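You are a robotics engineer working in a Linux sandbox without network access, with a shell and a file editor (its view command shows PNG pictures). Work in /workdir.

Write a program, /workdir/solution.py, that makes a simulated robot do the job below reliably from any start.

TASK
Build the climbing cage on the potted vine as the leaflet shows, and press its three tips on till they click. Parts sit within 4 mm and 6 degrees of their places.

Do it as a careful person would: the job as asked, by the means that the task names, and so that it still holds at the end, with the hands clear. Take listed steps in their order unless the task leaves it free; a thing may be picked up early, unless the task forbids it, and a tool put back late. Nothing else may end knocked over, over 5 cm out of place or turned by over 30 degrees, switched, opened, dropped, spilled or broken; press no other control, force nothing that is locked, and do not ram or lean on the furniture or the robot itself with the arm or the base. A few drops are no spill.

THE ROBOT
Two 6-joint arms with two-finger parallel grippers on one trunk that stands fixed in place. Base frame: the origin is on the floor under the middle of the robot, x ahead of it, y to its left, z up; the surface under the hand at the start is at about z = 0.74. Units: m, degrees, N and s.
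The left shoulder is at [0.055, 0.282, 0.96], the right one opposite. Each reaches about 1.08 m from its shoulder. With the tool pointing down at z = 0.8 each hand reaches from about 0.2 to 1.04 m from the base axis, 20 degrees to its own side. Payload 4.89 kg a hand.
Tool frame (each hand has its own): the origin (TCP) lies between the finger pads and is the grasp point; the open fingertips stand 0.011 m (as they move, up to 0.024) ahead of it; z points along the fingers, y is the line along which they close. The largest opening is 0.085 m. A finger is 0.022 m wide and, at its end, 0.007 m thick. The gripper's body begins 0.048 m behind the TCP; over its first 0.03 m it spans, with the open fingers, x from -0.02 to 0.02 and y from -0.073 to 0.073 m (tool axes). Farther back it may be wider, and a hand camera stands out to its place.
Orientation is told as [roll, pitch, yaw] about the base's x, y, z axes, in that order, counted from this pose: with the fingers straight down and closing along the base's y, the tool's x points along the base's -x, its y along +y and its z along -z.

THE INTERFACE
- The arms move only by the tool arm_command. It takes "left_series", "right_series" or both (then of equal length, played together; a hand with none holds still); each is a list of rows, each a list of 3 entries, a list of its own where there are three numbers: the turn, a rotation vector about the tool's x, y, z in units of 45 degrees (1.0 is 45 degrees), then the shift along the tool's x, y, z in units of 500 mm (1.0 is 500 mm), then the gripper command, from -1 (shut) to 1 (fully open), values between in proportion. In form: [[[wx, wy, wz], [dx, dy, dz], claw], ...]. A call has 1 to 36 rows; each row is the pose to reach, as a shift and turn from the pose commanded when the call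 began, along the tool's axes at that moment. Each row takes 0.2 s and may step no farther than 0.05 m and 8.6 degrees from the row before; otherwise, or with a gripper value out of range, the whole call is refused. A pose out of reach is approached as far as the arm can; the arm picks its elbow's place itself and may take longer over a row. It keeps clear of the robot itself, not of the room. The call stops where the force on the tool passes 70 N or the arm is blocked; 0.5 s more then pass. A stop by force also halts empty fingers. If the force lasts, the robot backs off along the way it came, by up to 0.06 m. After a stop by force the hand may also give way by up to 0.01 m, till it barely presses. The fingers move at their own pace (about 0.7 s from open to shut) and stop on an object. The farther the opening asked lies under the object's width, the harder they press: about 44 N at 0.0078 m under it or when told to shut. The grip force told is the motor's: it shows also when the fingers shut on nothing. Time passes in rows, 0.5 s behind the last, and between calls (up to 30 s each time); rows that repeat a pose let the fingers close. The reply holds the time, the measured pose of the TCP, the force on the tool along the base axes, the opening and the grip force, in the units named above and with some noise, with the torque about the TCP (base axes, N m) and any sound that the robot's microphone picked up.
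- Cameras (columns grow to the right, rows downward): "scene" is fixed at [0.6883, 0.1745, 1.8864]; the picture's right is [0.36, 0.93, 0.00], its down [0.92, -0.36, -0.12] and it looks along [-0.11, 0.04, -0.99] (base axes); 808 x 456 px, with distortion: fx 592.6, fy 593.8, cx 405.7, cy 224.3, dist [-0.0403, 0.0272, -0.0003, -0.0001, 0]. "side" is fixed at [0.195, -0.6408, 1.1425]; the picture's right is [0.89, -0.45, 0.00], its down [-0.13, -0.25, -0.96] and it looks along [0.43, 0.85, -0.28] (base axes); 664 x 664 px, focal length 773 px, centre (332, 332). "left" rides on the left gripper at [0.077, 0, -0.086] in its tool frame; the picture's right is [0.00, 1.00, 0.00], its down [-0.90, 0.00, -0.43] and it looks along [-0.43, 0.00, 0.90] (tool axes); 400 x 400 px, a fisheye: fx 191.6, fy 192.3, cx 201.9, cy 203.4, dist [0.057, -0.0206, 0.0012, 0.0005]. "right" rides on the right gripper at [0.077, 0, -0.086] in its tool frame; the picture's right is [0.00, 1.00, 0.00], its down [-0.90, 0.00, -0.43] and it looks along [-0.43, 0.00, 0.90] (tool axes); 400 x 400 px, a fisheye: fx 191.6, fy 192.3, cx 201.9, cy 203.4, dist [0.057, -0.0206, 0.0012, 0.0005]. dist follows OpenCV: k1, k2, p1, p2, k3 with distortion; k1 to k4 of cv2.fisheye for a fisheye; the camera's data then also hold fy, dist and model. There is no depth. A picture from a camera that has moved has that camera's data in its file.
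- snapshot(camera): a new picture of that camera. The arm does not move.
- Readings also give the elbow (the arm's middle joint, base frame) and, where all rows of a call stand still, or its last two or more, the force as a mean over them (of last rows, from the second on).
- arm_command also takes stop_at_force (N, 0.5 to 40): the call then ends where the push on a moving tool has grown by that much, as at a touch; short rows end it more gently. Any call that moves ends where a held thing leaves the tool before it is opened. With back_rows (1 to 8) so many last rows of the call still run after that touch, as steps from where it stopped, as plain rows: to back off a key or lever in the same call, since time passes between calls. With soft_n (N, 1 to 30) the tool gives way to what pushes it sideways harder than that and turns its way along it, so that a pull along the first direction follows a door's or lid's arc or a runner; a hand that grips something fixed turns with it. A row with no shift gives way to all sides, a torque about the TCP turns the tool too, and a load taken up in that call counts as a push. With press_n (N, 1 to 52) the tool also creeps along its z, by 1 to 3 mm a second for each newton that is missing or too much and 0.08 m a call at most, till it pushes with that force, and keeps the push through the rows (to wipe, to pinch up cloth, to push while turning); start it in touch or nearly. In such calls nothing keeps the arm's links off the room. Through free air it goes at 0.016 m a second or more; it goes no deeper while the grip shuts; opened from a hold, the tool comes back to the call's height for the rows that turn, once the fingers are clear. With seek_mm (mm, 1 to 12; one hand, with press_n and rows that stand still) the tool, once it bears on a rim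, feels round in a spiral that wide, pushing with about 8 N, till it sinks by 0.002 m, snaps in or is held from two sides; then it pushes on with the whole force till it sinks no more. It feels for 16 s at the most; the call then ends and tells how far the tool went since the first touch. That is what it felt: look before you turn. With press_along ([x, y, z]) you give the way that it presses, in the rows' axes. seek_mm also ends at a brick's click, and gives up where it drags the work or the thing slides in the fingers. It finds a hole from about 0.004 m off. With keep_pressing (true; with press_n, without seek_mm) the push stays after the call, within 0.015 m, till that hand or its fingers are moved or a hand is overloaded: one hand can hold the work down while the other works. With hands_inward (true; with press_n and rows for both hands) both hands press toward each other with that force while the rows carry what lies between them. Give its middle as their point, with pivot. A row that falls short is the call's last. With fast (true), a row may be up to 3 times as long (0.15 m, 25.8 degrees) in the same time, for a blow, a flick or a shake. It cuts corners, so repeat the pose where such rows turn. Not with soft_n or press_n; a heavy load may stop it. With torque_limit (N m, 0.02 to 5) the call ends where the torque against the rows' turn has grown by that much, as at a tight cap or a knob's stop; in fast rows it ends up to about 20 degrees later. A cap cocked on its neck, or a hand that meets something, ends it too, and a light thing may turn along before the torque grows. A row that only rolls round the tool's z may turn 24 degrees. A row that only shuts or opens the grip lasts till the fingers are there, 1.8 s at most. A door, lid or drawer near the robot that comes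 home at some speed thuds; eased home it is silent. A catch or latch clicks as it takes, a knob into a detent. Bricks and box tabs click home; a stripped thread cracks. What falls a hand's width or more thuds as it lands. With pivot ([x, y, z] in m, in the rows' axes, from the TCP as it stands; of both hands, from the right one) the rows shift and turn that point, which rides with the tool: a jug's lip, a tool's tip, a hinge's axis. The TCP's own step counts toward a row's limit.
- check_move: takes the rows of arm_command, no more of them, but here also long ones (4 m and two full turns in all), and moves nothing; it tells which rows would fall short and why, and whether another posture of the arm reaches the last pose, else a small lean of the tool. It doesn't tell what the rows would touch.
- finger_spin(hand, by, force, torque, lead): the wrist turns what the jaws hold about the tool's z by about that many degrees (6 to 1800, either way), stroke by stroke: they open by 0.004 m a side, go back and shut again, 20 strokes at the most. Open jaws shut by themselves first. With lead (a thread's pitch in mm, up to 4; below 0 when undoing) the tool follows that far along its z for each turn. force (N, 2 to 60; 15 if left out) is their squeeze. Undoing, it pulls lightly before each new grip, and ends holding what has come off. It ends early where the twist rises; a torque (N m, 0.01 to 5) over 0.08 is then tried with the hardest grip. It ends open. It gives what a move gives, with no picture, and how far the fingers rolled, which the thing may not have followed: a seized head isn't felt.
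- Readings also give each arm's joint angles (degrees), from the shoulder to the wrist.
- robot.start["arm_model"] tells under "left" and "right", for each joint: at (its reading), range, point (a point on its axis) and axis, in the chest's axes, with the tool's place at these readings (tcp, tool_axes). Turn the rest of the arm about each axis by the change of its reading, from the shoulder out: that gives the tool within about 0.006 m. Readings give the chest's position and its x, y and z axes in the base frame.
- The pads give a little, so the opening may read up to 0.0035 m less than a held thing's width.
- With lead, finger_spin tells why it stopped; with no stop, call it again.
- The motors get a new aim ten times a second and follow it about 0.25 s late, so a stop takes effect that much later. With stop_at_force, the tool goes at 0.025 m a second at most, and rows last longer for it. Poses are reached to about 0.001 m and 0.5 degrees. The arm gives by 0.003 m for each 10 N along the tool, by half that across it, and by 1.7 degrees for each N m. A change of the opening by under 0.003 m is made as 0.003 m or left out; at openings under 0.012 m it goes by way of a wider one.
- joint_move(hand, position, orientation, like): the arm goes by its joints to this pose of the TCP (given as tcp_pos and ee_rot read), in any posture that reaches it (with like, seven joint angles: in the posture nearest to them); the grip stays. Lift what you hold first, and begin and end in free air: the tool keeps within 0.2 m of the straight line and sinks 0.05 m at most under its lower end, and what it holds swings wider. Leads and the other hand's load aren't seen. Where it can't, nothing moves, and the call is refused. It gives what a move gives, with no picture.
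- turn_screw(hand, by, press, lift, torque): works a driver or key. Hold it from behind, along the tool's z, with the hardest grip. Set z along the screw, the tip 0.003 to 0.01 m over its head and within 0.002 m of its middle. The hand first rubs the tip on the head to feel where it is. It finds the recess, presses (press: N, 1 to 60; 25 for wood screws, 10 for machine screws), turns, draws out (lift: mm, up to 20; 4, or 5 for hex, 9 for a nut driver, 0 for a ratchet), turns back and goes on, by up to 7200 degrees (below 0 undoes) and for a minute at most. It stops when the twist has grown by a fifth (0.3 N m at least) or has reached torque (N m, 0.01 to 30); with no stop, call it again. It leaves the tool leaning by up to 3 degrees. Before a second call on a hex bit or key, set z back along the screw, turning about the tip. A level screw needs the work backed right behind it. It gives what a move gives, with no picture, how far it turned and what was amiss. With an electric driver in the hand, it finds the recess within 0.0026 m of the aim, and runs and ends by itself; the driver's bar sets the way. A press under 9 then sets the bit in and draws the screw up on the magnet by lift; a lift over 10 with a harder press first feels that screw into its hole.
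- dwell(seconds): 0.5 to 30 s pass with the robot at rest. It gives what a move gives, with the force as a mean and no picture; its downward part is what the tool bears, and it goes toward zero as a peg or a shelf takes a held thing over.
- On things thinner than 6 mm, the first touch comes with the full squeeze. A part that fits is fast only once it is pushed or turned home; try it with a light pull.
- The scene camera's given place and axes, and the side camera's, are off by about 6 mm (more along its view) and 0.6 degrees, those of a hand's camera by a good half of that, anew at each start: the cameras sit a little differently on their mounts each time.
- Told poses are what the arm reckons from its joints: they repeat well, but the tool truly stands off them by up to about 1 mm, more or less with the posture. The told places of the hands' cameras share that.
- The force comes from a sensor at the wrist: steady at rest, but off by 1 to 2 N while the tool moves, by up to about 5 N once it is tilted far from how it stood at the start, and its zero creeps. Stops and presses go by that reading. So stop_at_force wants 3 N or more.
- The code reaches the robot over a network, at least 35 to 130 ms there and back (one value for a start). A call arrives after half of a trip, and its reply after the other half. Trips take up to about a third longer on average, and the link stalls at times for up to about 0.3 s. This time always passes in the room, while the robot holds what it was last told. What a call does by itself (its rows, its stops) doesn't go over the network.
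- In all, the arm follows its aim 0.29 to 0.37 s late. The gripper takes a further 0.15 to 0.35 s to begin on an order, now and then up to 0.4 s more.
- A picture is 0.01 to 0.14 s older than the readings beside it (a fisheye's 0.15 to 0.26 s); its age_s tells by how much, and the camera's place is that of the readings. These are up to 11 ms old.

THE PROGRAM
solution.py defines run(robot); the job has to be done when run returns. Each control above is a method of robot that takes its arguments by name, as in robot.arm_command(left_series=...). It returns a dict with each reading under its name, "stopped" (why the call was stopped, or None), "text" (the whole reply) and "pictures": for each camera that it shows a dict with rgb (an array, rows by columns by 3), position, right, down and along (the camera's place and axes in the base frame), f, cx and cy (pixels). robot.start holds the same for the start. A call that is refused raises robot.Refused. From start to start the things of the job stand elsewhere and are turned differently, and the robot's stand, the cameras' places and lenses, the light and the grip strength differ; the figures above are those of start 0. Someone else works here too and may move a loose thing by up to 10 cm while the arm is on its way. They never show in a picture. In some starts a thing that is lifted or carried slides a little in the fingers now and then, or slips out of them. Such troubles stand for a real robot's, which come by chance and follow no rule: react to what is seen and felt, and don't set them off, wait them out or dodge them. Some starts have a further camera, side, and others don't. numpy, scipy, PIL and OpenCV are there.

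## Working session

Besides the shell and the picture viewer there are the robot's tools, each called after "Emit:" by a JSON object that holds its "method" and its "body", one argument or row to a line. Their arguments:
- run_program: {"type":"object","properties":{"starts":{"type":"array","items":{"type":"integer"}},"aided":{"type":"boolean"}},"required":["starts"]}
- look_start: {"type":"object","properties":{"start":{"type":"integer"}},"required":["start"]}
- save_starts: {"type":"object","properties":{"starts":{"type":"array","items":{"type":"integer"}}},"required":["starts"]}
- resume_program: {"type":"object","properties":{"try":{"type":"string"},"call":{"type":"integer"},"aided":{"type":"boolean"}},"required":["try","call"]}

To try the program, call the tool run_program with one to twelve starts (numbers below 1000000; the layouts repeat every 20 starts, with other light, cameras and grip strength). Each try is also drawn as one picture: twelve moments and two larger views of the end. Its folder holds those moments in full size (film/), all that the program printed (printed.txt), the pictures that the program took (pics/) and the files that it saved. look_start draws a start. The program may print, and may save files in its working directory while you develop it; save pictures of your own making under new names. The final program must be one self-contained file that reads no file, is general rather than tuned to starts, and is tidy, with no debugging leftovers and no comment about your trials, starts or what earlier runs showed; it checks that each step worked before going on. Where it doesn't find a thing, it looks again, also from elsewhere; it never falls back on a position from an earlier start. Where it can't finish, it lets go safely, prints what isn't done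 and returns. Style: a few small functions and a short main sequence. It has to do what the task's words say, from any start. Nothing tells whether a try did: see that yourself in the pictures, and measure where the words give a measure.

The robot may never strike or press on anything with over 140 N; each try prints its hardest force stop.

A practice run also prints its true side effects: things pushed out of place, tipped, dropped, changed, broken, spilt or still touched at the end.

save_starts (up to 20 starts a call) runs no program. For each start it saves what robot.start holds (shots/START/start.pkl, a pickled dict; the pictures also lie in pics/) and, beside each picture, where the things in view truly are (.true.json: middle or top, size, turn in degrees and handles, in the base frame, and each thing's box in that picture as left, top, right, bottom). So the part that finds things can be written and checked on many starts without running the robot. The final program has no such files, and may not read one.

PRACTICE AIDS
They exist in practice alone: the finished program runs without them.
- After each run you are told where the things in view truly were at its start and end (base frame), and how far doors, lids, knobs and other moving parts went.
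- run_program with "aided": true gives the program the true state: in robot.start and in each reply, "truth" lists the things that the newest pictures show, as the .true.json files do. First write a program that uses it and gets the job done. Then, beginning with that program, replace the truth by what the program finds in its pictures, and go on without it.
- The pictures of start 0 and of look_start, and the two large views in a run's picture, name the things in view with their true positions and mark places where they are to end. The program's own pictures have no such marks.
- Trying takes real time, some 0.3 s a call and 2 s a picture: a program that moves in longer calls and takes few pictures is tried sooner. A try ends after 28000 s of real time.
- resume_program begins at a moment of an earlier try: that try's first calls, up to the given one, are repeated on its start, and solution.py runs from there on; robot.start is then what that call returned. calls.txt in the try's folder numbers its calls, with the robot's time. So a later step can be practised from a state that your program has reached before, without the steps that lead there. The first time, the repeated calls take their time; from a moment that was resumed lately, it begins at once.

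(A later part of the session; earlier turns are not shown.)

```bash
cd /workdir; ls; wc -l src/*.py solution.py; cat dev/mk.sh; cat src/a_geom.py src/d_arm.py
```

```text
dev
log.txt
pics
runs
shots
solution.py
src
start0
v
    82 src/a_geom.py
   178 src/b_shapes.py
   243 src/c_vision.py
   306 src/d_arm.py
   193 src/e_look.py
   355 src/f_task.py
  1431 solution.py
  2788 total
#!/bin/bash
cd /workdir; cat src/[a-z]_*.py > solution.py
[ "$1" != final ] && cat dev/dbg.py >> solution.py
python3 -c "import solution" && wc -l solution.py
"""Builds the climbing cage on the potted vine: long stakes, hoop, short stakes, hoop, tips."""
import re
from contextlib import suppress
from copy import copy
from dataclasses import dataclass
from itertools import islice, product
from typing import Callable

import cv2
import numpy as np
from scipy.linalg import block_diag
from scipy.spatial.transform import Rotation

MM = 0.001
UP = np.array([0.0, 0.0, 1.0])
TOOL_DOWN = np.diag([-1.0, 1.0, -1.0])


class Trouble(Exception):
    """A step did not work out."""


# ---------------------------------------------------------------- poses

def unit(v):
    return v / np.maximum(np.linalg.norm(v, axis=-1, keepdims=True), 1e-12)


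def pose(place=(0, 0, 0), axes=np.eye(3)):
    result = np.eye(4)
    result[:3, :3], result[:3, 3] = axes, place
    return result


def turn(order, *degrees):
    return Rotation.from_euler(order, np.squeeze(degrees), degrees=True).as_matrix()


def spun(degrees):
    return pose(axes=turn("z", degrees))


def nudge(step):
    """The pose of a shift (step[:3]) and a rotation vector (step[3:])."""
    return pose(step[:3], cv2.Rodrigues(np.asarray(step[3:], float))[0])


def slack(shift, tilt, spin=None, rise=None):
    """The nudges that a pose may take, as columns; given in mm and degrees."""
    return np.diag(np.r_[np.array([shift, shift, rise or shift]) * MM, np.radians([tilt, tilt, spin or tilt])])


def riding(rider, frame):
    """The matrix that turns nudges of the frame into those of a pose that rides on it."""
    seen = np.linalg.inv(rider) @ frame
    axes = seen[:3, :3]
    return np.block([[axes, np.cross(seen[:3, 3], axes.T).T], [0 * axes, axes]])


def shifted(start, by):
    return pose(by) @ start


def apply(frame, points):
    return points @ frame[:3, :3].T + frame[:3, 3]


def bearing(v):
    return np.degrees(np.arctan2(v[1], v[0]))


def wrapped(degrees, period=360):
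    return (degrees + period / 2) % period - period / 2


def lean(part_pose, against=UP):
    return np.degrees(np.arccos(np.clip(part_pose[:3, 2] @ against, -1, 1)))


def apart(a, b):
    return np.linalg.norm(a[:3, 3] - b[:3, 3])


# ---------------------------------------------------------------- the hands

WIDEST = 85 * MM
NARROW = 20 * MM
PATIENCE = 5                # setbacks at one part before giving up
SHELF = (0.64, 1.26)        # no joint of an arm goes both beyond this x and above this z


def backed(tool, distance):
    return tool @ pose(-distance * UP)


def wrist(tool):
    return tool[:3, 3] - 0.242 * tool[:3, 2]


class Link:
    """The robot, with its newest readings and all that it has heard."""

    def __init__(self, robot):
        self.robot, self.reply, self.heard = robot, robot.start, []

    def ask(self, control, **arguments):
        try:
            reply = getattr(self.robot, control)(**arguments)
        except self.robot.Refused as refusal:
            raise Trouble(f"{control} was refused: {refusal}") from refusal
        self.reply = {**self.reply, **reply}
        self.heard += re.findall(r"heard: (.*)", reply["text"])
        return reply


class Hand:
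    def __init__(self, link, name):
        self.link, self.name = link, name
        self.side = 1 if name == "left" else -1
        self.base = np.add(link.reply["chest position"], link.reply["arm_model"][name]["point"][0])
        self.rest = pose([0.40, 0.09 + 0.42 * self.side, 1.08], tool_axes(0, 0))
        self.mount, self.calibrated = np.eye(4), False
        self.opening = NARROW
        self.load = self.other = None

    def read(self, what):
        return np.array(self.link.reply[f"{self.name}_{what}"])

    @property
    def tool(self):
        return pose(self.read("tcp_pos"), turn("xyz", self.read("ee_rot")) @ TOOL_DOWN)

    @property
    def gap(self):
        return float(self.read("finger_gap"))

    def body(self):
        """The hand and forearm as balls (x, y, z, radius)."""
        grip = np.array([(0, y, z, r) for y, z, r in ((12, 5, 22), (-12, 5, 22), (30, -45, 35), (-30, -45, 35),
                                                      (0, -100, 55), (0, -160, 55))] + [(80, 0, -105, 30)]) * MM
        joints = self.posture(self.tool)[0]
        return np.r_[np.c_[apply(self.tool, grip[:, :3]), grip[:, 3]], np.c_[joints, np.full(len(joints), 0.065)]]

    def posture(self, tool):
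        """For a tool pose: points of the wrist and forearm, the arm's stretch, its heading, the wrist's roll."""
        out = (wrist(tool) - self.base)[:2]
        heading = bearing(out) + self.side * np.degrees(np.arcsin(0.134 / max(np.linalg.norm(out), 0.135)))
        normal = turn("z", heading)[:, 1]
        forward = unit(np.cross(tool[:3, 2], normal))
        knuckle = wrist(tool) - 0.1 * forward
        reach = knuckle + self.side * 0.134 * normal - self.base
        stretch = np.linalg.norm(reach)
        elbow = reach / 2 + np.cross(unit(reach), normal) * np.sqrt(max(0.409 ** 2 - stretch ** 2 / 4, 0))
        forearm = self.base + reach + np.outer([0, 0.2, 0.4, 0.6], elbow - reach)
        roll = bearing([-tool[:3, 0] @ forward, tool[:3, 1] @ forward])
        return np.vstack([wrist(tool), knuckle, forearm]), stretch, heading, -roll

    def line(self, start, end, step=30 * MM):
        """Poses from start to end; the hand turns the way that keeps the wrist's roll in range."""
        ends = []
        for tool in (start, end):
            swing = Rotation.align_vectors([tool[:3, 2]], [-UP])[0]
            _, _, heading, roll = self.posture(tool)
            yaw = heading + roll + wrapped(bearing(swing.inv().apply(-tool[:3, 0])) - heading - roll)
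            ends.append(np.r_[tool[:3, 3], swing.as_rotvec(degrees=True), yaw])
        change = ends[1] - ends[0]
        count = int(max(apart(start, end) / step, (np.linalg.norm(change[3:6]) + abs(change[6])) / 7)) + 1
        return [pose(x[:3], Rotation.from_rotvec(x[3:6], degrees=True).as_matrix() @ tool_axes(x[6], 0))
                for x in np.linspace(*ends, count + 1)[1:]]

    def way(self, goals, step=30 * MM):
        path = [self.tool]
        for goal in goals:
            path += self.line(path[-1], goal, step)
        return path[1:]

    def series(self, path):
        """The poses as the robot's rows; their turn may grow beyond half a turn."""
        rows, turned = [], np.zeros(3)
        for step in np.linalg.inv(self.tool) @ path:
            least = Rotation.from_matrix(step[:3, :3]).as_rotvec(degrees=True)
            turned = min(least, least - 360 * unit(least), key=lambda other: np.linalg.norm(other - turned))
            rows.append([(turned / 45).tolist(), (step[:3, 3] / 0.5).tolist(), 2 * self.opening / WIDEST - 1])
        return {f"{self.name}_series": rows}

    def reaches(self, *goals):
        """Whether the robot says that the arm can go that way."""
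        path = self.way(goals)
        rows = self.series(path[::-(len(path) // 36 + 1)][::-1])
        return "fall short" not in self.link.ask("check_move", **rows)["text"]

    def follow(self, path, **options):
        """Runs along the poses; tells whether the hand got there unstopped."""
        size = 36 if options else 22
        for first in range(0, len(path), size):
            goals = path[first:first + size]
            reply = self.link.ask("arm_command", **self.series(goals), **options)
            if reply["stopped"] or apart(self.tool, goals[-1]) > 8 * MM:
                return False
        return True

    def move(self, *goals, step=30 * MM):
        if not self.follow(self.way(goals, step)):
            raise Trouble(f"the {self.name} hand did not get there: {self.link.reply['stopped']}")

    def feel(self, goal, force, step=1.2 * MM):
        """Creeps toward the goal till it meets that force; tells how far it stayed short."""
        self.follow(self.line(self.tool, goal, step), stop_at_force=force)
        return apart(self.tool, goal)

    def grip(self, opening):
        self.opening = opening
        self.follow([self.tool])

    def snapshot(self):
        return Picture(self, self.link.ask("snapshot", camera=self.name)["pictures"][self.name])

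    def look(self):
        self.link.ask("dwell", seconds=0.5)
        return self.snapshot()


# ---------------------------------------------------------------- what stands where

class Bench:
    """What is known of the table."""

    def __init__(self, robot):
        self.link = Link(robot)
        self.hands = left, right = Hand(self.link, "left"), Hand(self.link, "right")
        left.other, right.other = right, left
        self.pot = None
        self.board = None
        self.loose = []
        self.mounted = []       # (post, part) in the leaflet's order; hoops have no post
        self.left_at = None     # where a part was last laid down or lost
        self.phantoms = []      # parts that a closer look did not bear out

    def cage(self):
        return [self.pot] + [part for _, part in self.mounted] if self.pot else []

    def things(self, but=()):
        return [part for part in self.cage() + self.loose if part not in but]

    def missing(self, kind):
        """How many parts of the kind are neither mounted nor known to lie somewhere."""
        return LEAFLET.count(kind) - sum(part.kind is kind for part in self.things())

    def free_posts(self, kind):
        return [None] if kind is HOOP else sorted({0, 1, 2} - {p for p, part in self.mounted if part.kind is kind})

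    def hands_for(self, place):
        """The hands that may reach the place, first the one on its side of the pot."""
        hands = self.hands if place[1] > self.pot.pose[1, 3] else self.hands[::-1]
        return [hand for hand in hands if hand is hands[0] or np.linalg.norm(place - hand.base) < 0.85]

    def floor(self, points):
        """The height under the points: of the table, the stake board or the things along the back."""
        if self.board is None:
            return np.full(len(points), TABLE)
        local = apply(np.linalg.inv(self.board), points)
        behind = points[:, 0] - self.board[0, 3] - BOARD_HALF[0] - 60 * MM
        back = np.clip(2.7 * behind, 0, np.where(points[:, 1] > self.pot.pose[1, 3], 0.27, 0.05))
        for part in self.loose if back.any() else ():
            back *= np.linalg.norm(points[:, :2] - part.pose[:2, 3], axis=1) > 60 * MM
        return self.board[2, 3] - BOARD_HEIGHT * (abs(local[:, :2]) > BOARD_HALF + 2 * MM).any(1) + back

    def obstacles(self, but=()):
        """Everything in the way, as balls (x, y, z, radius)."""
        groups = [(part.core, part.kind.width / 2 + MM) for part in self.things(but)]
        if self.pot:
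            wall = [turn("z", a) @ [r, 0, z] for a in range(0, 360, 10) for r, z in ((66, 78), (64, 60), (58, 30))]
            soil = [turn("z", a) @ [r, 0, 68] for a in range(0, 360, 20) for r in (20, 40, 55)]
            leaves = [turn("z", a) @ [r, 0, z] for a in (60, 180, 300) for r, z in ((36, 130), (15, 152))]
            groups += [(apply(self.pot.pose, np.array(points) * MM), radius * MM)
                       for points, radius in ((wall + soil, 9), (leaves, 15))]
        if self.board is not None:
            pegs = np.array(list(product((0, 58 * MM), (-PEG_PITCH, 0, PEG_PITCH), (5 * MM, 14 * MM))))
            groups.append((apply(self.board, pegs), 5 * MM))
        return np.vstack([np.zeros((0, 4))] + [np.c_[points, np.full(len(points), r)] for points, r in groups])

    def home(self, kind, post, tier=None):
        """Where that part belongs by the leaflet; tier counts the parts of its kind below it."""
        if kind is HOOP:
            tier = sum(part.kind is HOOP for _, part in self.mounted) if tier is None else tier
            return self.pot.pose @ pose(HOOP_LEVELS[tier] * UP)
        return self.pot.pose @ pose(CAGE_RADIUS * THIRDS[post] + LEVELS[kind] * UP)

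    def seat(self, kind, post):
        """Where that part belongs as the spigots were last seen, and how far they stand above that."""
        if kind is LONG_STAKE:
            return self.home(kind, post), SPIGOT
        stakes = {p: part for p, part in self.mounted if part.kind.shoulder}
        tops = np.array([apply(stakes[p].pose, (stakes[p].kind.shoulder + 22 * MM) * UP) for p in range(3)])
        if kind is not HOOP:
            return pose(tops[post] + (HOOP_HEIGHT - 22 * MM) * UP), SPIGOT - HOOP_HEIGHT
        around = np.sum(((tops - tops.mean(0)) @ [1, 1j, 0]) / (THIRDS @ [1, 1j, 0]))
        return pose(tops.mean(0) - 22 * MM * UP) @ spun(np.degrees(np.angle(around))), SPIGOT

    def straighten(self):
        """Takes the mounted parts to be just where the leaflet has them."""
        for index, (post, part) in enumerate(self.mounted):
            part.pose = self.home(part.kind, post, LEAFLET[:index].count(HOOP))


class Space:
    """Judges poses of one hand, opened so far, against what is on the bench."""

    def __init__(self, bench, hand, opening, but=(), load=None):
        self.bench, self.hand, self.load = bench, hand, load
        self.balls = np.r_[bench.obstacles(but), hand.other.body()]
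        self.boxes = hand_boxes(opening)
        self.corners = np.vstack([box_points(box, 3) for box in self.boxes])
        self.tolerated = np.maximum(self.excess(hand.tool, hand.posture(hand.tool)) + 2 * MM, 0)

    def excess(self, tool, posture):
        """How far the pose goes beyond each limit of the arm and of the room; a degree counts as a millimetre."""
        (joints, stretch, _, roll), corners = posture, apply(tool, self.corners)
        return np.array([(112 - lean(tool)) * MM, (abs(roll) - 168) * MM, 0.29 - stretch, stretch - 0.795,
                         0.24 - np.linalg.norm(joints[0, :2] - self.hand.base[:2]),
                         np.min(joints[:, ::2] - SHELF, axis=1).max(), joints[:, 0].max() - 0.86,
                         np.max(self.bench.floor(corners) - corners[:, 2]) - MM, TABLE + 0.1 - joints[:, 2].min()])

    def room(self, tool):
        """The least distance to anything in the way; negative if the pose is farther beyond a limit than the hand is."""
        posture = self.hand.posture(tool)
        if np.any(self.excess(tool, posture) > self.tolerated):
            return -1.0
        joints = posture[0]
        local = apply(np.linalg.inv(tool), self.balls[:, :3])[:, None]
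        outside = np.maximum(np.maximum(self.boxes[:, 0] - local, local - self.boxes[:, 1]), 0)
        gaps = [np.linalg.norm(outside, axis=-1), np.linalg.norm(self.balls[:, None, :3] - joints, axis=-1) - 0.065]
        if self.load:
            core = apply(tool @ self.load.pose, self.load.kind.core)
            gaps.append(np.linalg.norm(self.balls[:, None, :3] - core, axis=-1) - self.load.kind.width / 2)
        return np.min(np.hstack(gaps).min(1) - self.balls[:, 3])

    def merit(self, *tools):
        """Higher for poses with more room and an easier posture; -inf if one of them can't be had."""
        room = 1.0
        for tool in tools:
            room = min(room, self.room(tool))
            if room < MM:
                return -np.inf
        _, stretch, heading, roll = self.hand.posture(tools[0])
        backward = max(-turn("z", heading)[:, 0] @ tools[0][:3, 2], 0)
        return 14 * np.tanh(room / (12 * MM)) - (roll / 60) ** 2 - 6 * backward - 60 * max(stretch - 0.72, 0)


def routes(hand, goal):
    """Ways to the goal, as lists of poses: fairly straight at first, then over the top and round the front."""
    start, (low, high) = hand.tool, sorted((hand.tool[2, 3], goal[2, 3]))
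    line = hand.line(start, goal, 5 * MM)
    midway = line[(len(line) - 1) // 2]
    yield [shifted(midway, (high - midway[2, 3]) * UP), goal]
    yield [goal]
    for back, height in product((0, 0.07, 0.15), np.arange(low, max(1.19, low + 0.05), 0.04)):
        yield [shifted(end, [-back * (end[0, 3] > 0.38), 0, max(height - end[2, 3], 0)]) for end in (start, goal)] + [goal]


def free_route(bench, hand, goal):
    """A way to the goal that the arm can go with room to spare, more so away from its ends; or None."""
    space = Space(bench, hand, max(hand.opening, hand.gap * bool(hand.load)), load=hand.load)
    ends = [(end, 0.8 * space.room(end)) for end in (hand.tool, goal)]
    for spare, widening in ((15 * MM, 0.1), (5 * MM, 0)):
        for route in routes(hand, goal):
            if all(space.room(tool) >= min(spare, *(room + widening * apart(tool, end) for end, room in ends))
                   for tool in hand.way(route, 15 * MM)[::-1]) and hand.reaches(*route):
                return route
    return None


def arrive(bench, hand, goals):
    """Takes the hand to the first of the goals that it can get to; tells whether there was one."""
    route = next(filter(None, (free_route(bench, hand, goal) for goal in goals)), None)
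    if route:
        hand.move(*route, step=(16 if hand.load else 30) * MM)
    return bool(route)


def travel(bench, hand, *goals):
    if not arrive(bench, hand, goals):
        raise Trouble(f"there is no free way for the {hand.name} hand")


def park(bench, hand):
    if apart(hand.tool, hand.rest) > 10 * MM:
        travel(bench, hand, hand.rest)
```

```bash
cd /workdir; cat src/f_task.py
```

```text
# ---------------------------------------------------------------- choosing grasps

def keel_down(part):
    """A round part's pose, spun so that its x axis points as far down as it can."""
    if part.kind is HOOP or lean(part.pose) < 10:
        return part.pose
    return part.pose @ spun(bearing(-part.pose[2, :2]))


def span(kind, grasp):
    """How wide the part is between the pads."""
    return 28 * MM if abs(grasp[2, 1]) > 0.7 else kind.width


def best_goal(bench, hand, kind, grasp, places, rise):
    """The best way to bring a part, held so, to one of the places: (merit, the part's pose there)."""
    space = Space(bench, hand, span(kind, grasp) + 10 * MM)
    goals = [place @ spun(a) for place in places for a in range(0, 360, 120 if kind is HOOP else 15)]
    tools = [goal @ grasp for goal in goals]
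    merits = [space.merit(tool, shifted(tool, rise * UP), backed(tool, 50 * MM))
              + 5 * hand.side * unit((wrist(tool) - bench.pot.middle)[:2])[1] for tool in tools]
    return max(zip(merits, goals), key=lambda option: option[0], default=(-np.inf, None))


def ranked_grasps(bench, hand, part, grasps):
    """The grasps that there is room for, the best first: (merit, grasp)."""
    spaces = {width: Space(bench, hand, width + 12 * MM, [part]) for width in {span(part.kind, g) for _, g in grasps}}
    options, start = [], keel_down(part)
    for cost, grasp in grasps:
        tool, space = start @ grasp, spaces[span(part.kind, grasp)]
        options.append((space.merit(tool, backed(tool, 50 * MM), shifted(tool, 40 * MM * UP)) - cost, grasp))
    return sorted((option for option in options if option[0] > -np.inf), key=lambda option: -option[0])


def best_grasp(bench, hand, part, grasps, places):
    """The grasp that has the most room both here and at one of the places, or None."""
    options = ((merit + best_goal(bench, hand, part.kind, grasp, places, 70 * MM)[0], grasp)
               for merit, grasp in ranked_grasps(bench, hand, part, grasps))
    options = islice((option for option in options if option[0] > -np.inf), 8)
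    return max(options, key=lambda option: option[0], default=(0, None))[1]


def bare_places(bench, kind):
    """Places on the table in front with room for a part of the kind."""
    balls, size = bench.obstacles(), np.ptp(kind.core, axis=0).max() / 2 + 55 * MM
    for x, across in product((0.40, 0.34), (0.27, 0.19, 0.35, 0.12, 0.43)):
        place = np.array([x, bench.pot.pose[1, 3] + (across if kind is HOOP else -across), 0])
        floor = bench.floor(place + np.outer([0, size], [1, 0, 0]))
        if np.linalg.norm(balls[:, :2] - place[:2], axis=1).min() > size and np.ptp(floor) < MM:
            yield place + floor[0] * UP


def free_spots(bench, kind):
    """Poses for laying a part down so that it can be taken for mounting."""
    lying = np.eye(4) if kind is HOOP else pose(kind.width / 2 * UP, turn("y", 90)) @ pose(-kind.core.mean(0))
    spots = (pose(place) @ spun(heading) @ lying for place in bare_places(bench, kind) for heading in (0, -40, -80, 40))
    usable = (s for s in spots if ranked_grasps(bench, bench.hands_for(s[:3, 3])[0], Part(kind, s), kind.grasps))
    return [shifted(spot, 1.5 * MM * UP) for spot in islice(usable, 6)]


def best_stroke(bench, hand, part):
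    """First and last pose for shut fingers to push the part to where it has more room, or None."""
    around, beside = Space(bench, hand, 0), Space(bench, hand, 0, [part])
    balls, options = bench.obstacles([part]), []

    def room(by):
        return np.min(np.linalg.norm(part.core[:, None] + by - balls[:, :3], axis=-1) - balls[:, 3])

    for way in range(0, 360, 15):
        push = turn("z", way)[:, 0]
        gain = min(room(55 * MM * push), 70 * MM) - room(0)
        if gain < 5 * MM or room(15 * MM * push) < room(0) - 2 * MM:
            continue
        behind = np.max((part.middle - part.core) @ push) + part.kind.width / 2 + 17 * MM
        for heading, tilt in product(range(way, way + 360, 30), (0, 30, 45, 60)):
            first = backed(pose(part.middle - behind * push + (tilt / 6 - 6) * MM * UP, tool_axes(heading, tilt)), FINGER_REACH)
            stroke = [shifted(first, share * 65 * MM * push) for share in np.linspace(0, 1, 5)]
            merit = around.merit(first, backed(first, 50 * MM))
            if merit > -np.inf and beside.merit(*stroke) > -np.inf:
                options.append((merit + gain / MM / 2, stroke[::4]))
    return max(options, key=lambda option: option[0], default=(0, None))[1]


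def next_post(bench, hand, kind):
    """The farthest post that still lacks such a part."""
    return max(bench.free_posts(kind), key=lambda post: np.linalg.norm(bench.seat(kind, post)[0][:3, 3] - hand.base))


def posts_under(bench, kind, part_pose):
    """The free posts (one at most) whose spigots are inside a part at that pose."""
    seats = {post: bench.seat(kind, post) for post in bench.free_posts(kind)}
    return [post for post, (seat, standing) in seats.items() if lean(part_pose) < 10
            and apart(part_pose, shifted(seat, 0.3 * standing * UP)) < 0.45 * standing]


# ---------------------------------------------------------------- taking and laying down

def holds(hand):
    return hand.load is not None and hand.gap > hand.load.kind.width - 4 * MM


def take(bench, hand, part, grasp):
    """Shuts the fingers on a loose part."""
    tool, width = keel_down(part) @ grasp, span(part.kind, grasp)
    hand.opening = width + 12 * MM
    travel(bench, hand, backed(tool, 50 * MM))
    seen = Part(part.kind, part.pose)
    fit([seen], [hand.look().among(bench.things([part]))], slack(1.5, 2), (4, 3, 2))
    if seen.match < 0.45 or np.linalg.norm(seen.middle - part.middle) > 3 * MM:
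        raise Trouble(f"the {part.kind.name} is not where it was")
    hand.move(backed(tool, 20 * MM), step=10 * MM)
    reached = hand.feel(tool, 6, 2.5 * MM) < 4 * MM
    held = np.linalg.inv(hand.tool) @ keel_down(part)
    if reached:
        hand.grip(0)
    if not reached or abs(hand.gap - width) > 3.5 * MM:
        hand.grip(width + 12 * MM)
        raise Trouble(f"the fingers missed the {part.kind.name}")
    bench.loose.remove(part)
    part.pose, part.holder, hand.load = held, hand, part


def check_hold(hand):
    if not holds(hand):
        raise Trouble(f"the {hand.load.kind.name} slipped out")


def lift(hand):
    for step in (4 * MM, 10 * MM):
        hand.follow(hand.way([shifted(hand.tool, 25 * MM * UP)], step))
        check_hold(hand)


def let_go(bench, hand):
    """Opens the fingers a little and draws them back; the part counts as loose again."""
    part, hand.load = hand.load, None
    part.pose, part.holder = hand.tool @ part.pose, None
    bench.loose.append(part)
    hand.grip(hand.gap + 10 * MM)
    hand.move(backed(hand.tool, 50 * MM), step=8 * MM)
    hand.opening = NARROW


def laying_poses(bench, hand):
    """Tool poses that have the held part just over the table: fit for taking it up again at first, then any."""
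    kind, grasp = hand.load.kind, np.linalg.inv(hand.load.pose)
    spots = free_spots(bench, kind)
    for height in (0, 5 * MM, 15 * MM):
        merit, spot = best_goal(bench, hand, kind, grasp, [shifted(s, height * UP) for s in spots], 50 * MM)
        if merit > -np.inf:
            yield spot @ grasp
    ahead = max(FINGER_REACH, apply(hand.load.pose, kind.skin[:, :3])[:, 2].max())
    for place in bare_places(bench, kind):
        yield pose(place + ahead * UP, TOOL_DOWN)


def lay_down(bench, hand):
    park(bench, hand.other)
    if not arrive(bench, hand, (shifted(tool, 30 * MM * UP) for tool in laying_poses(bench, hand))):
        raise Trouble(f"there is no room to lay the {hand.load.kind.name} down")
    hand.feel(shifted(hand.tool, -47 * MM * UP), 4)
    let_go(bench, hand)
    bench.left_at = bench.loose[-1].middle


def shove(bench, hand, part):
    """Pushes a part that is too hemmed in to be grasped into the open; tells whether there was a way to."""
    stroke = best_stroke(bench, hand, part)
    if stroke:
        park(bench, hand.other)
        hand.opening = 0
        travel(bench, hand, backed(stroke[0], 50 * MM))
        if hand.feel(stroke[0], 4, 3 * MM) < 4 * MM:
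            hand.feel(stroke[1], 4, 3 * MM)
        hand.move(backed(hand.tool, 50 * MM), step=8 * MM)
        hand.opening, bench.left_at = NARROW, stroke[1][:3, 3]
        bench.loose.remove(part)
    return bool(stroke)


def take_for_mounting(bench, hand, part):
    """Takes the part in a grasp fit for mounting it, after laying it elsewhere if need be; tells whether it could."""
    kind = part.kind
    for _ in range(3):
        if not inspect(bench, hand, part):
            raise Trouble(f"the {kind.name} is not where it was")
        post, = posts_under(bench, kind, part.pose) or [next_post(bench, hand, kind)]
        grasp = best_grasp(bench, hand, part, kind.grasps, [bench.seat(kind, post)[0]])
        if grasp is not None:
            take(bench, hand, part, grasp)
            return True
        grasp = best_grasp(bench, hand, part, kind.rough_grasps, free_spots(bench, kind))
        if grasp is None:
            return False
        take(bench, hand, part, grasp)
        lift(hand)
        lay_down(bench, hand)
    return False


def fetch(bench, kind):
    """Gives the hand that has taken a part of the kind; one that lies on the pot comes first."""
    for _ in range(4):
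        while bench.missing(kind) > 0:
            search(bench, kind)
        parts = [part for part in bench.loose if part.kind is kind]
        parts.sort(key=lambda part: (np.linalg.norm((part.middle - bench.pot.middle)[:2]) > 65 * MM, part.middle[1]))
        options = [(hand, part) for part in parts for hand in bench.hands_for(part.middle)]
        for hand, part in options:
            if take_for_mounting(bench, hand, part):
                return hand
        if not any(shove(bench, hand, part) for hand, part in options):
            break
    raise Trouble(f"there is no room to take a {kind.name}")


# ---------------------------------------------------------------- mounting

def look_with_both(bench, hand, reaches):
    part, pictures = hand.load, [hand.look(), hand.other.snapshot()]
    check_hold(hand)
    former = part.pose
    for swing in (0, 20, -20):
        part.pose = pose(15 * MM * UP, turn("y", swing)) @ pose(-15 * MM * UP) @ former
        if measure(bench, pictures, part, reaches) and part.match > 0.5:
            return
    part.pose = former
    raise Trouble(f"the {part.kind.name} and the cage can't be made out")


def line_up(bench, hand, post, spin):
    """Brings the held part right over its spigots; gives the tool's pose for the part seated."""
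    part = hand.load
    for attempt in range(5):
        look_with_both(bench, hand, WIDE_REACHES[2 * bool(attempt):])
        seat, standing = bench.seat(part.kind, post)
        tool = seat @ spin @ np.linalg.inv(part.pose)
        now, hover = hand.tool @ part.pose, shifted(seat, (standing + 7 * MM) * UP)
        if apart(now, hover) < 2 * MM and lean(now) < 1.5:
            return tool
        hand.move(shifted(tool, (standing + 7 * MM) * UP), step=5 * MM)
    raise Trouble(f"the {part.kind.name} won't line up")


def try_on(bench, hand, post, view):
    """Lowers the held part onto its spigots, with the other hand's camera looking on."""
    part = hand.load
    seat, standing = bench.seat(part.kind, post)
    merit, goal = best_goal(bench, hand, part.kind, np.linalg.inv(part.pose), [seat], 70 * MM)
    if merit == -np.inf:
        raise Trouble(f"there is no room to mount the {part.kind.name}")
    hover = shifted(goal @ np.linalg.inv(part.pose), (standing + 28 * MM) * UP)
    rise = max(bench.obstacles()[:, 2].max() - seat[2, 3] - standing, 0)
    travel(bench, hand, *(shifted(hover, share * rise * UP) for share in (1, 0.5, 0)))
    if hand.feel(hover, 5, 5 * MM) > 4 * MM:
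        raise Trouble(f"something is in the way of the {part.kind.name}")
    watch(bench, hand.other, seat[:3, 3] + standing * UP, view)
    for _ in range(2):
        tool = line_up(bench, hand, post, np.linalg.inv(seat) @ goal)
        hand.move(shifted(tool, (standing + 3 * MM) * UP), step=2 * MM)
        if hand.feel(shifted(tool, -2 * MM * UP), 5) < (13 if part.kind is TIP else 7) * MM and holds(hand):
            return
        hand.move(shifted(tool, (standing + 7 * MM) * UP), step=4 * MM)
    raise Trouble(f"the {part.kind.name} won't go on")


def set_on(bench, hand, post):
    """Tries the part on, a second time with the cage found anew and watched from elsewhere."""
    lift(hand)
    try:
        try_on(bench, hand, post, 0)
    except Trouble:
        check_hold(hand)
        lift(hand)
        check_pot(bench, hand.other)
        park(bench, hand.other)
        try_on(bench, hand, post, 1)


def press_home(bench, hand):
    """Pushes the held tip down; tells whether it clicked."""
    heard = len(bench.link.heard)
    for force in (20, 30):
        hand.feel(shifted(hand.tool, -35 * MM * UP), force, MM)
        if any("snap" in sound or "click" in sound for sound in bench.link.heard[heard:]):
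            return True
    return False


def mount(bench, hand):
    """Puts the held part in its place and sees that it sits there."""
    part, kind = hand.load, hand.load.kind
    posts = posts_under(bench, kind, hand.tool @ part.pose)
    post, = posts or [next_post(bench, hand, kind)]
    if posts and kind is TIP:
        watch(bench, hand.other, bench.seat(kind, post)[0][:3, 3])
    else:
        set_on(bench, hand, post)
    clicked = kind is TIP and press_home(bench, hand)
    let_go(bench, hand)
    measure(bench, [hand.look(), hand.other.snapshot()], part)
    if not clicked and (part.match < 0.4 or apart(part.pose, bench.seat(kind, post)[0]) > 3.5 * MM):
        raise Trouble(f"the {kind.name} does not sit in its place")
    bench.loose.remove(part)
    bench.mounted.append((post, part))


# ---------------------------------------------------------------- the job

def stand_back(bench):
    """Draws the hands back from whatever they were at and parks them."""
    for hand in bench.hands:
        if hand.load and not holds(hand):
            bench.left_at, hand.load = hand.tool[:3, 3], None
            hand.grip(NARROW)
        if hand.load:
            lift(hand)
        elif Space(bench, hand, hand.gap).room(hand.tool) < 15 * MM or hand.tool[2, 3] < TABLE + 0.06:
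            hand.move(backed(hand.tool, 50 * MM), step=8 * MM)
        hand.opening = 0 if hand.load else NARROW
    for hand in sorted(bench.hands, key=lambda hand: -hand.side * hand.tool[1, 3]):
        park(bench, hand)


def empty_hands(bench):
    for hand in bench.hands:
        if holds(hand):
            lay_down(bench, hand)


def build(bench):
    """Takes its bearings, then mounts what is still to be mounted."""
    stand_back(bench)
    locate_pot(bench)
    empty_hands(bench)
    locate_parts(bench)
    for kind in LEAFLET[len(bench.mounted):]:
        mount(bench, fetch(bench, kind))


def run(robot):
    bench, setbacks = Bench(robot), []
    while len(bench.mounted) < len(LEAFLET) and setbacks.count(len(bench.mounted)) < PATIENCE:
        try:
            build(bench)
        except Trouble as trouble:
            print(f"Setback: {trouble}.")
            setbacks.append(len(bench.mounted))
    for step in (stand_back, empty_hands, stand_back):
        with suppress(Trouble):
            step(bench)
    undone = [kind.name for kind in LEAFLET[len(bench.mounted):]]
    print(f"Not mounted: {', '.join(undone)}." if undone else "The cage is built and its tips are pressed on.")
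```

```bash
cd /workdir; cat src/b_shapes.py src/e_look.py
```

```text
# ---------------------------------------------------------------- colours (white-balanced pixels)

def ramp(x, zero, one):
    return np.clip((x - zero) / (one - zero), 0, 1)


def chroma(rgb):
    """How much greener than red, and greener than blue, the pixels are."""
    logs = np.log(rgb + 0.04)
    return logs[..., 1] - logs[..., 0], logs[..., 1] - logs[..., 2]


def green(rgb):
    u, v = chroma(rgb)
    return ramp(u - 0.2 * np.maximum(v - 0.55, 0), 0.12, 0.22) * ramp(v, 0.03, 0.15)


def lime(rgb):
    u, v = chroma(rgb)
    return ramp(v, 0.25, 0.5) * ramp(u, -0.1, 0) * ramp(u, 0.24, 0.15)


def orange(rgb):
    u, v = chroma(rgb)
    return ramp(-u - 0.12 * v, 0.2, 0.4)


# ---------------------------------------------------------------- the kit

TABLE = 0.74
BOARD_HEIGHT = 9 * MM
BOARD_HALF = np.array([85, 95]) * MM
PEG_PITCH = 62 * MM
CAGE_RADIUS = 55 * MM
PEG_SEAT = 90 * MM
SPIGOT = 28 * MM
HOOP_HEIGHT = 12 * MM
FINGER_REACH = 24 * MM
FINGER_HALF = 11 * MM
THIRDS = np.array([turn("z", 120 * i)[:, 0] for i in range(3)])


@dataclass(eq=False)
class Kind:
    name: str
    colour: Callable
    skin: np.ndarray        # surface points with their normals
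    core: np.ndarray        # points well inside
    width: float            # across, where the fingers hold it
    attitudes: list         # ways to lie, as poses about a point inside it
    grasps: list = ()       # (cost, tool pose in the part's frame), good for mounting it
    rough_grasps: list = ()  # the same, good only for laying it down elsewhere
    shoulder: float = 0.0   # height of the foot of its spigot


@dataclass(eq=False)
class Part:
    kind: Kind
    pose: np.ndarray        # in the base frame, or in the tool frame while held
    holder: object = None   # the hand that holds it
    match: float = 0.0      # share of its outline that the last fit found
    edges: int = 0          # number of outline points that the last fit found
    either_way: bool = False  # it fits the pictures about as well end for end

    @property
    def core(self):
        return apply(self.pose, self.kind.core)

    @property
    def middle(self):
        return self.core.mean(0)

    @property
    def evidence(self):
        return self.match ** 2 * self.edges

    def overlaps(self, other):
        return np.linalg.norm(self.core[:, None] - other.core, axis=-1).min() < 7 * MM


def lathe(profile, centre=(0, 0, 0)):
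    """Surface points with their normals of a (radius, height) profile in mm, turned about z."""
    profile = np.array(profile, float)
    runs = np.diff(profile, axis=0)
    slopes = np.unwrap(np.arctan2(-runs[:, 0], runs[:, 1]))
    stations = []
    for start, run, slope, following in zip(profile, runs, slopes, [*slopes[1:], -np.inf]):
        count = max(1, round(np.linalg.norm(run) / 1.2))
        stations += [(*(start + run * (k + 0.5) / count), slope) for k in range(count)]
        stations += [(*(start + run), s) for s in np.arange(slope + 0.05, max(slope, following), 0.1)]
    r, h, s = np.array(stations).T[:, :, None]
    a = np.linspace(0, 2 * np.pi, int(max(60, 4 * r.max())), endpoint=False)
    points = np.stack([r * np.cos(a), r * np.sin(a), h + 0 * a], -1) * MM + centre
    normals = np.stack([np.cos(s) * np.cos(a), np.cos(s) * np.sin(a), np.sin(s) + 0 * a], -1)
    return np.concatenate([points, normals], -1).reshape(-1, 6)


def stake_skin(foot, shoulder, centre=(0, 0, 0)):
    return lathe([(6, foot), (7.5, foot), (7.5, shoulder), (4, shoulder), (4, shoulder + 21),
                  (2.9, shoulder + 26), (1.5, shoulder + 28), (1, shoulder + 28)], centre)


def along_axis(low, high):
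    return np.outer(np.arange(low, high + 1, 6) * MM, UP)


def attitudes(anchor, leans, step, spins=(0,)):
    """Poses with the part's anchor point at the origin, leaning every way, about step degrees apart."""
    return [pose(axes=turn("yz", tilt, heading)) @ spun(spin) @ pose(-np.array(anchor) * MM) for tilt in leans
            for heading in np.linspace(0, 360, max(1, round(360 * np.sin(np.radians(tilt)) / step)), endpoint=False)
            for spin in spins]


def tool_axes(heading, tilt, spin=0):
    """Fingers down, tilted toward the heading; without spin the camera is on the low side."""
    return turn("yz", -tilt, heading) @ TOOL_DOWN @ turn("z", spin)


def slant_grasps(*choices):
    """From all round the part: the leading corner of the pads that deep past its axis, at that height."""
    return [(cost, spun(heading) @ pose(np.array([depth, 0, height]) * MM, tool_axes(0, tilt))
             @ pose([FINGER_HALF, 0, -FINGER_REACH]))
            for cost, tilt, depth, height in choices for heading in range(0, 360, 15)]


def top_grasps(heights, depths, tilts, spins, cost=0):
    """On a lying part: the fingertips that deep past the point of its axis at that height."""
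    return [(cost + abs(heading) / 10 + abs(tilt - 90) / 15 + abs(height - heights[0]) / 6 + 1.5 * (depths[0] - depth),
             pose(height * MM * UP, tool_axes(heading, tilt, spin)) @ pose((depth * MM - FINGER_REACH) * UP))
            for heading, tilt, spin, depth, height in product((0, -18, 18, -40, 40), tilts, spins, depths, heights)]


def make_stake(name, colour, shoulder):
    grasps = slant_grasps((0, 30, 17, shoulder - 30), (3, 40, 17, shoulder - 28), (12, 45, 6, shoulder - 16))
    rough = top_grasps((shoulder / 2, 14, shoulder - 12), (6, 3), range(30, 151, 20), (0, 180))
    return Kind(name, colour, stake_skin(0, shoulder), along_axis(4, shoulder + 22), 15 * MM,
                attitudes((0, 0, shoulder / 2 + 10), range(0, 166, 10), 10), grasps, rough, shoulder * MM)


def make_hoop():
    ring = lathe([(55, 0), (59, 0), (59, 12), (51, 12), (51, 0), (55, 0)])
    eyes = np.vstack([lathe([(5, 0), (10, 0), (10, 12), (5, 12)], CAGE_RADIUS * d) for d in THIRDS])
    core = np.array([turn("z", a) @ [55, 0, 6] for a in range(0, 360, 10) if a % 120] +
                    [turn("z", a) @ [r, 0, 6] for a in (0, 120, 240) for r in (48, 62)]) * MM
    grasps = [(cost + tilt / 3, spun(eye + off) @ pose([CAGE_RADIUS, 0, (2 + tilt / 6) * MM], tool_axes(side, tilt))
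               @ pose(-FINGER_REACH * UP))
              for (cost, off), eye, side, tilt in product(((0, 60), (6, 35), (6, 85)), (0, 120, 240), (90, -90), (0, 22))]
    return Kind("hoop", green, np.vstack([ring, eyes]), core, 8 * MM,
                attitudes((48, 0, 6), range(0, 61, 12), 18, range(0, 360, 8)), grasps, grasps)


def make_tip():
    dome = [(10 * np.cos(a), 18 + 10 * np.sin(a)) for a in np.linspace(0, 1.5, 16)]
    skin = lathe([(5, 0), (10, 0), *dome])
    grasps = slant_grasps((0, 45, 8.5, 17.5), (3, 55, 8.5, 19.5), (7, 45, 6, 15.5))
    rough = top_grasps((10, 3, 19), (8, 5, 2.5), range(30, 151, 20), (0, 180))
    rough += [(cost + abs(aside) + abs(askew) / 3, grasp @ pose([aside * MM, 0, 0]) @ spun(askew))
              for cost, grasp in top_grasps([14], (8, 5), [90], (90, -90), 5)
              for aside, askew in product((0, -2.5, 2.5, -5, 5), (0, -10, 10))]
    return Kind("tip", orange, skin, along_axis(8, 20), 20 * MM,
                attitudes((0, 0, 14), (90, 0, 50, 130), 36), grasps, rough)


def make_pot():
    """The pot is known by its three pegs; its frame lies on the table."""
    skin = np.vstack([stake_skin(79, 90, CAGE_RADIUS * d) for d in THIRDS])
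    core = np.vstack([along_axis(84, 110) + CAGE_RADIUS * d for d in THIRDS])
    return Kind("potted vine", green, skin, core, 15 * MM, attitudes((55, 0, 90), [0], 1, range(0, 360, 5)))


LONG_STAKE = make_stake("long stake", green, 100)
SHORT_STAKE = make_stake("short stake", lime, 65)
HOOP, TIP, POT = make_hoop(), make_tip(), make_pot()
LEAFLET = [LONG_STAKE] * 3 + [HOOP] + [SHORT_STAKE] * 3 + [HOOP] + [TIP] * 3

HOOP_LEVELS = (190 * MM, 267 * MM)
LEVELS = {LONG_STAKE: PEG_SEAT, SHORT_STAKE: 202 * MM, TIP: 279 * MM}


# ---------------------------------------------------------------- looking round

CAMERA_PLACE = np.array([0.077, 0, -0.086])
CLEAR_SIGHT = np.array([-0.15, 0, 0.99])    # from the camera, well clear of the fingers
SIGHTS = [(-40, 25), (40, 25), (0, -10), (0, 50), (-85, 15), (85, 15)]
WIDE_REACHES = (12, 8, 6, 4, 3, 2, 2)


def sighting(target, heading, tilt, distance):
    """The tool pose from which the camera has the target in clear sight."""
    axes = tool_axes(heading, tilt)
    return pose(target - axes @ (distance * CLEAR_SIGHT + CAMERA_PLACE), axes)


def views(bench, hand, target, sights, distance):
    """Takes pictures of the target, one by one, from each sight (turn from the arm's heading, tilt) that is free."""
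    park(bench, hand.other)
    space, heading = Space(bench, hand, NARROW, load=hand.load), hand.posture(pose(target, TOOL_DOWN))[2]
    for swing, tilt in sights:
        tools = (sighting(target, heading + swing, tilt, d) for d in distance + np.arange(0, 0.2, 0.02))
        if arrive(bench, hand, (tool for tool in tools if space.room(tool) > 20 * MM and tool[2, 3] > TABLE + 0.07)):
            yield hand.look()


def in_fingers(part):
    """The nudges that a held part may take: it can slide and swing between the pads."""
    between_pads = np.diag([3 * MM, 0.5 * MM, 3 * MM, *np.radians([0.7, 4, 0.7])])
    return riding(part.pose, pose(15 * MM * UP)) @ between_pads


def measure(bench, pictures, part=None, reaches=(6, 4, 3, 2, 2)):
    """Sees where the cage and a further part are, to each other above all; tells whether the cage is there."""
    bench.straighten()
    cage = bench.cage()
    whole = np.vstack([riding(piece.pose, bench.pot.pose) @ slack(2, 0.01, 2, 0.5) for piece in cage])
    leeway = np.c_[whole, block_diag(np.zeros((6, 6)), *[slack(0.4, 0.5, 1, 0.5)] * len(bench.mounted))]
    if part:
        leeway = block_diag(leeway, in_fingers(part) if part.holder else slack(1, 1, 1, 4))
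    fit(cage + [part] * bool(part), pictures, leeway, reaches, wobble=1)
    return np.median([piece.match for piece in cage]) > 0.35


def spot_pot(bench, pictures, centre, span):
    """Finds the pot, with what is mounted on it, within span of the centre."""
    former, found = bench.pot, []
    spin = bearing(former.pose[:, 0]) if former else 0
    rivals = islice(guesses(POT, pictures, [*centre[:2], TABLE + PEG_SEAT], [span, span, CELL]), 4)
    for guess in [group[0] for group in rivals] + ([former.pose] if former else []):
        bench.pot = Part(POT, pose([*guess[:2, 3], TABLE]) @ spun(spin + wrapped(bearing(guess[:, 0]) - spin, 120)))
        if measure(bench, pictures, reaches=(7, 5, 3, 3, 2, 2)):
            found.append((sum(part.evidence for part in bench.cage()), bench.pot))
    bench.pot = max(found, key=lambda entry: entry[0], default=(0, former))[1]
    bench.straighten()
    return bool(found)


def locate_pot(bench):
    """Finds the pot from high up, then from close by."""
    hands, pictures = [hand for hand in bench.hands[::-1] if not hand.load], []
    for ahead in (0.52, 0.42):
        for hand in hands:
            park(bench, hand.other)
            for across in (0.17, 0.02):
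                travel(bench, hand, pose([ahead, 0.16 + hand.side * across, 1.11], tool_axes(0, 0)))
                pictures.append(hand.look())
        if spot_pot(bench, pictures, (0.56, 0.17), 0.3):
            return check_pot(bench, hands[-1])
    raise Trouble("the potted vine is not to be seen")


def check_pot(bench, hand):
    middle = np.mean([part.middle for part in bench.cage()], 0)
    pictures = list(islice(views(bench, hand, middle, SIGHTS, 0.19), 3))
    if not spot_pot(bench, pictures, middle, 0.12):
        raise Trouble("the potted vine is not where it was")


def survey(bench, hand):
    """Pictures of the hand's side of the table."""
    pictures = []
    for across, tilt in ((0.15, 25), (0.28, 5), (0.42, 25)):
        target = np.array([0.64, bench.pot.pose[1, 3] + hand.side * across, TABLE])
        pictures += views(bench, hand, target, [(0, tilt)], 0.30)
    return pictures


def take_stock(bench, hand, pictures, kinds):
    """Finds the loose parts of these kinds anew, on the hand's side of the pot."""
    bench.loose = [part for part in bench.loose if part.kind not in kinds]
    centre, span = (0.56, bench.pot.pose[1, 3] + 0.31 * hand.side, TABLE + 0.04), (0.3, 0.3, 0.036)
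    for kind in filter(bench.missing, kinds):
        found = find(kind, pictures, bench.things(), centre, span, bench.missing(kind))
        doubted = [part for part in found for phantom in bench.phantoms if apart(part.pose, phantom.pose) < 5 * MM]
        bench.loose += [part for part in found if part not in doubted and (part.match > 0.65 or not hand.calibrated)]


def calibrate(bench, hand, kind, pictures):
    """Finds how the camera sits on the hand from more pictures, from all sides, of parts on their board."""
    marks = [part for part in bench.loose if part.kind is kind and lean(part.pose) < 10]
    marks = [part for part in marks if apart(part.pose, marks[0].pose) < 0.14]
    if not marks:
        raise Trouble(f"no {kind.name} is to be seen")
    eye = np.mean([picture.frame[:3, 3] for picture in pictures], 0)
    for part in marks:
        ray = part.pose[:3, 3] - eye
        part.pose = pose(eye + ray * (TABLE + BOARD_HEIGHT - eye[2]) / ray[2]) @ spun(bearing(part.pose[:, 0]))
    sights = [(-70, 15), (-20, 45), (0, -10), (30, 45), (80, 15)]
    pictures += views(bench, hand, np.mean([part.middle for part in marks], 0), sights, 0.2)
    leeway = block_diag(*[slack(10, 0.5, 5, 1.5)] * len(marks))
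    for _ in range(2):
        hand.mount = fit(marks, pictures, leeway, WIDE_REACHES, wobble=0.1, misplaced=5) @ hand.mount
    hand.calibrated = len(pictures) > 4 and np.median([part.match for part in marks]) > 0.72
    if not hand.calibrated:
        hand.mount = np.eye(4)
        raise Trouble(f"the {hand.name} camera's views don't agree")


def locate_board(bench):
    """The stake board lies under the row of short stakes."""
    feet = sorted((p.pose[:3, 3] for p in bench.loose if p.kind is SHORT_STAKE and lean(p.pose) < 8), key=lambda f: f[1])
    if len(feet) == 3 and abs(np.linalg.norm(feet[2] - feet[0]) - 2 * PEG_PITCH) < 6 * MM:
        bench.board = pose(np.mean(feet, 0)) @ spun(bearing(feet[2] - feet[0]) - 90)
    if bench.board is None:
        raise Trouble("the stake board is not to be made out")


def locate_parts(bench):
    for hand, kinds in zip(bench.hands, ([HOOP], [SHORT_STAKE, LONG_STAKE, TIP])):
        pictures = survey(bench, hand)
        if not hand.calibrated:
            take_stock(bench, hand, pictures, kinds[:2])
            calibrate(bench, hand, kinds[0], pictures)
        take_stock(bench, hand, pictures, kinds)
    locate_board(bench)


def inspect(bench, hand, part):
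    """Looks at a loose part from close by to get its exact pose; tells whether it is there."""
    pictures, seen, anchor = [], [], (part.pose @ np.linalg.inv(part.kind.attitudes[0]))[:3, 3]
    for picture in views(bench, hand, part.middle, SIGHTS, 0.17):
        pictures.append(picture)
        if len(pictures) > 1:
            found = find(part.kind, pictures, bench.things([part]), anchor, [0.03] * 3, 1, 27 if part.kind is TIP else 6)
            seen += [other for other in found if other.match > 0.7]
            if seen and not seen[-1].either_way:
                break
    if seen:
        part.pose, part.match = seen[-1].pose, seen[-1].match
    else:
        bench.left_at = part.middle
        bench.loose.remove(part)
        bench.phantoms.append(part)
    return bool(seen)


def search(bench, kind):
    """Looks the cage and the table over, from where a part went missing outward, till it finds one of the kind."""
    regions = [(np.array([x, y, TABLE + 0.04]), (0.15, 0.15, 0.04))
               for x in (0.33, 0.55, 0.77) for y in np.arange(-0.32, 0.8, 0.22)]
    regions += [(bench.pot.pose[:3, 3] + height * UP, (0.1, 0.1, 0.07)) for height in (0.12, 0.25)]
    start = bench.board[:3, 3] if bench.left_at is None else bench.left_at
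    for centre, span in sorted(regions, key=lambda region: np.linalg.norm((region[0] - start)[:2])):
        hand = bench.hands_for(centre)[0]
        pictures = list(islice(views(bench, hand, centre, SIGHTS, 0.23), 3))
        for part in find(kind, pictures, bench.things(), centre, span, 1, 6) if pictures else ():
            bench.loose.append(part)
            if inspect(bench, bench.hands_for(part.middle)[0], part):
                return
    raise Trouble(f"a {kind.name} is nowhere to be found")


def watch(bench, hand, target, choice=0):
    """Brings the hand to where its camera sees the target from beside the other hand's."""
    space = Space(bench, hand, NARROW)
    balls = bench.obstacles()
    balls = balls[np.linalg.norm(balls[:, :3] - target, axis=1) > 30 * MM]
    across = bearing(target - apply(hand.other.tool, CAMERA_PLACE))

    def worth(view):
        heading, tilt, distance = view
        tool = sighting(target, *view)
        sight = np.linspace(target, apply(tool, CAMERA_PLACE), 20)
        free = np.min(np.linalg.norm(sight[:, None] - balls[:, :3], axis=-1) - balls[:, 3], initial=10 * MM)
        askew = abs(abs(wrapped(heading - across)) - 100)
        crossed = hand.side * (wrist(tool) - wrist(hand.other.tool))[1] < 0.1
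        return (space.merit(tool) - 100 * (space.room(tool) < 30 * MM) - 50 * crossed + 0.4 * free / MM
                - askew / 8 - distance / 0.02 - abs(tilt - 50) / 15)

    choices = product(-hand.side * np.arange(-30, 121, 15), (30, 45, 58), (0.19, 0.22, 0.26, 0.30))
    ranked = sorted(choices, key=worth, reverse=True)[4 * choice:][:12]
    travel(bench, hand, *(sighting(target, *view) for view in ranked))
```

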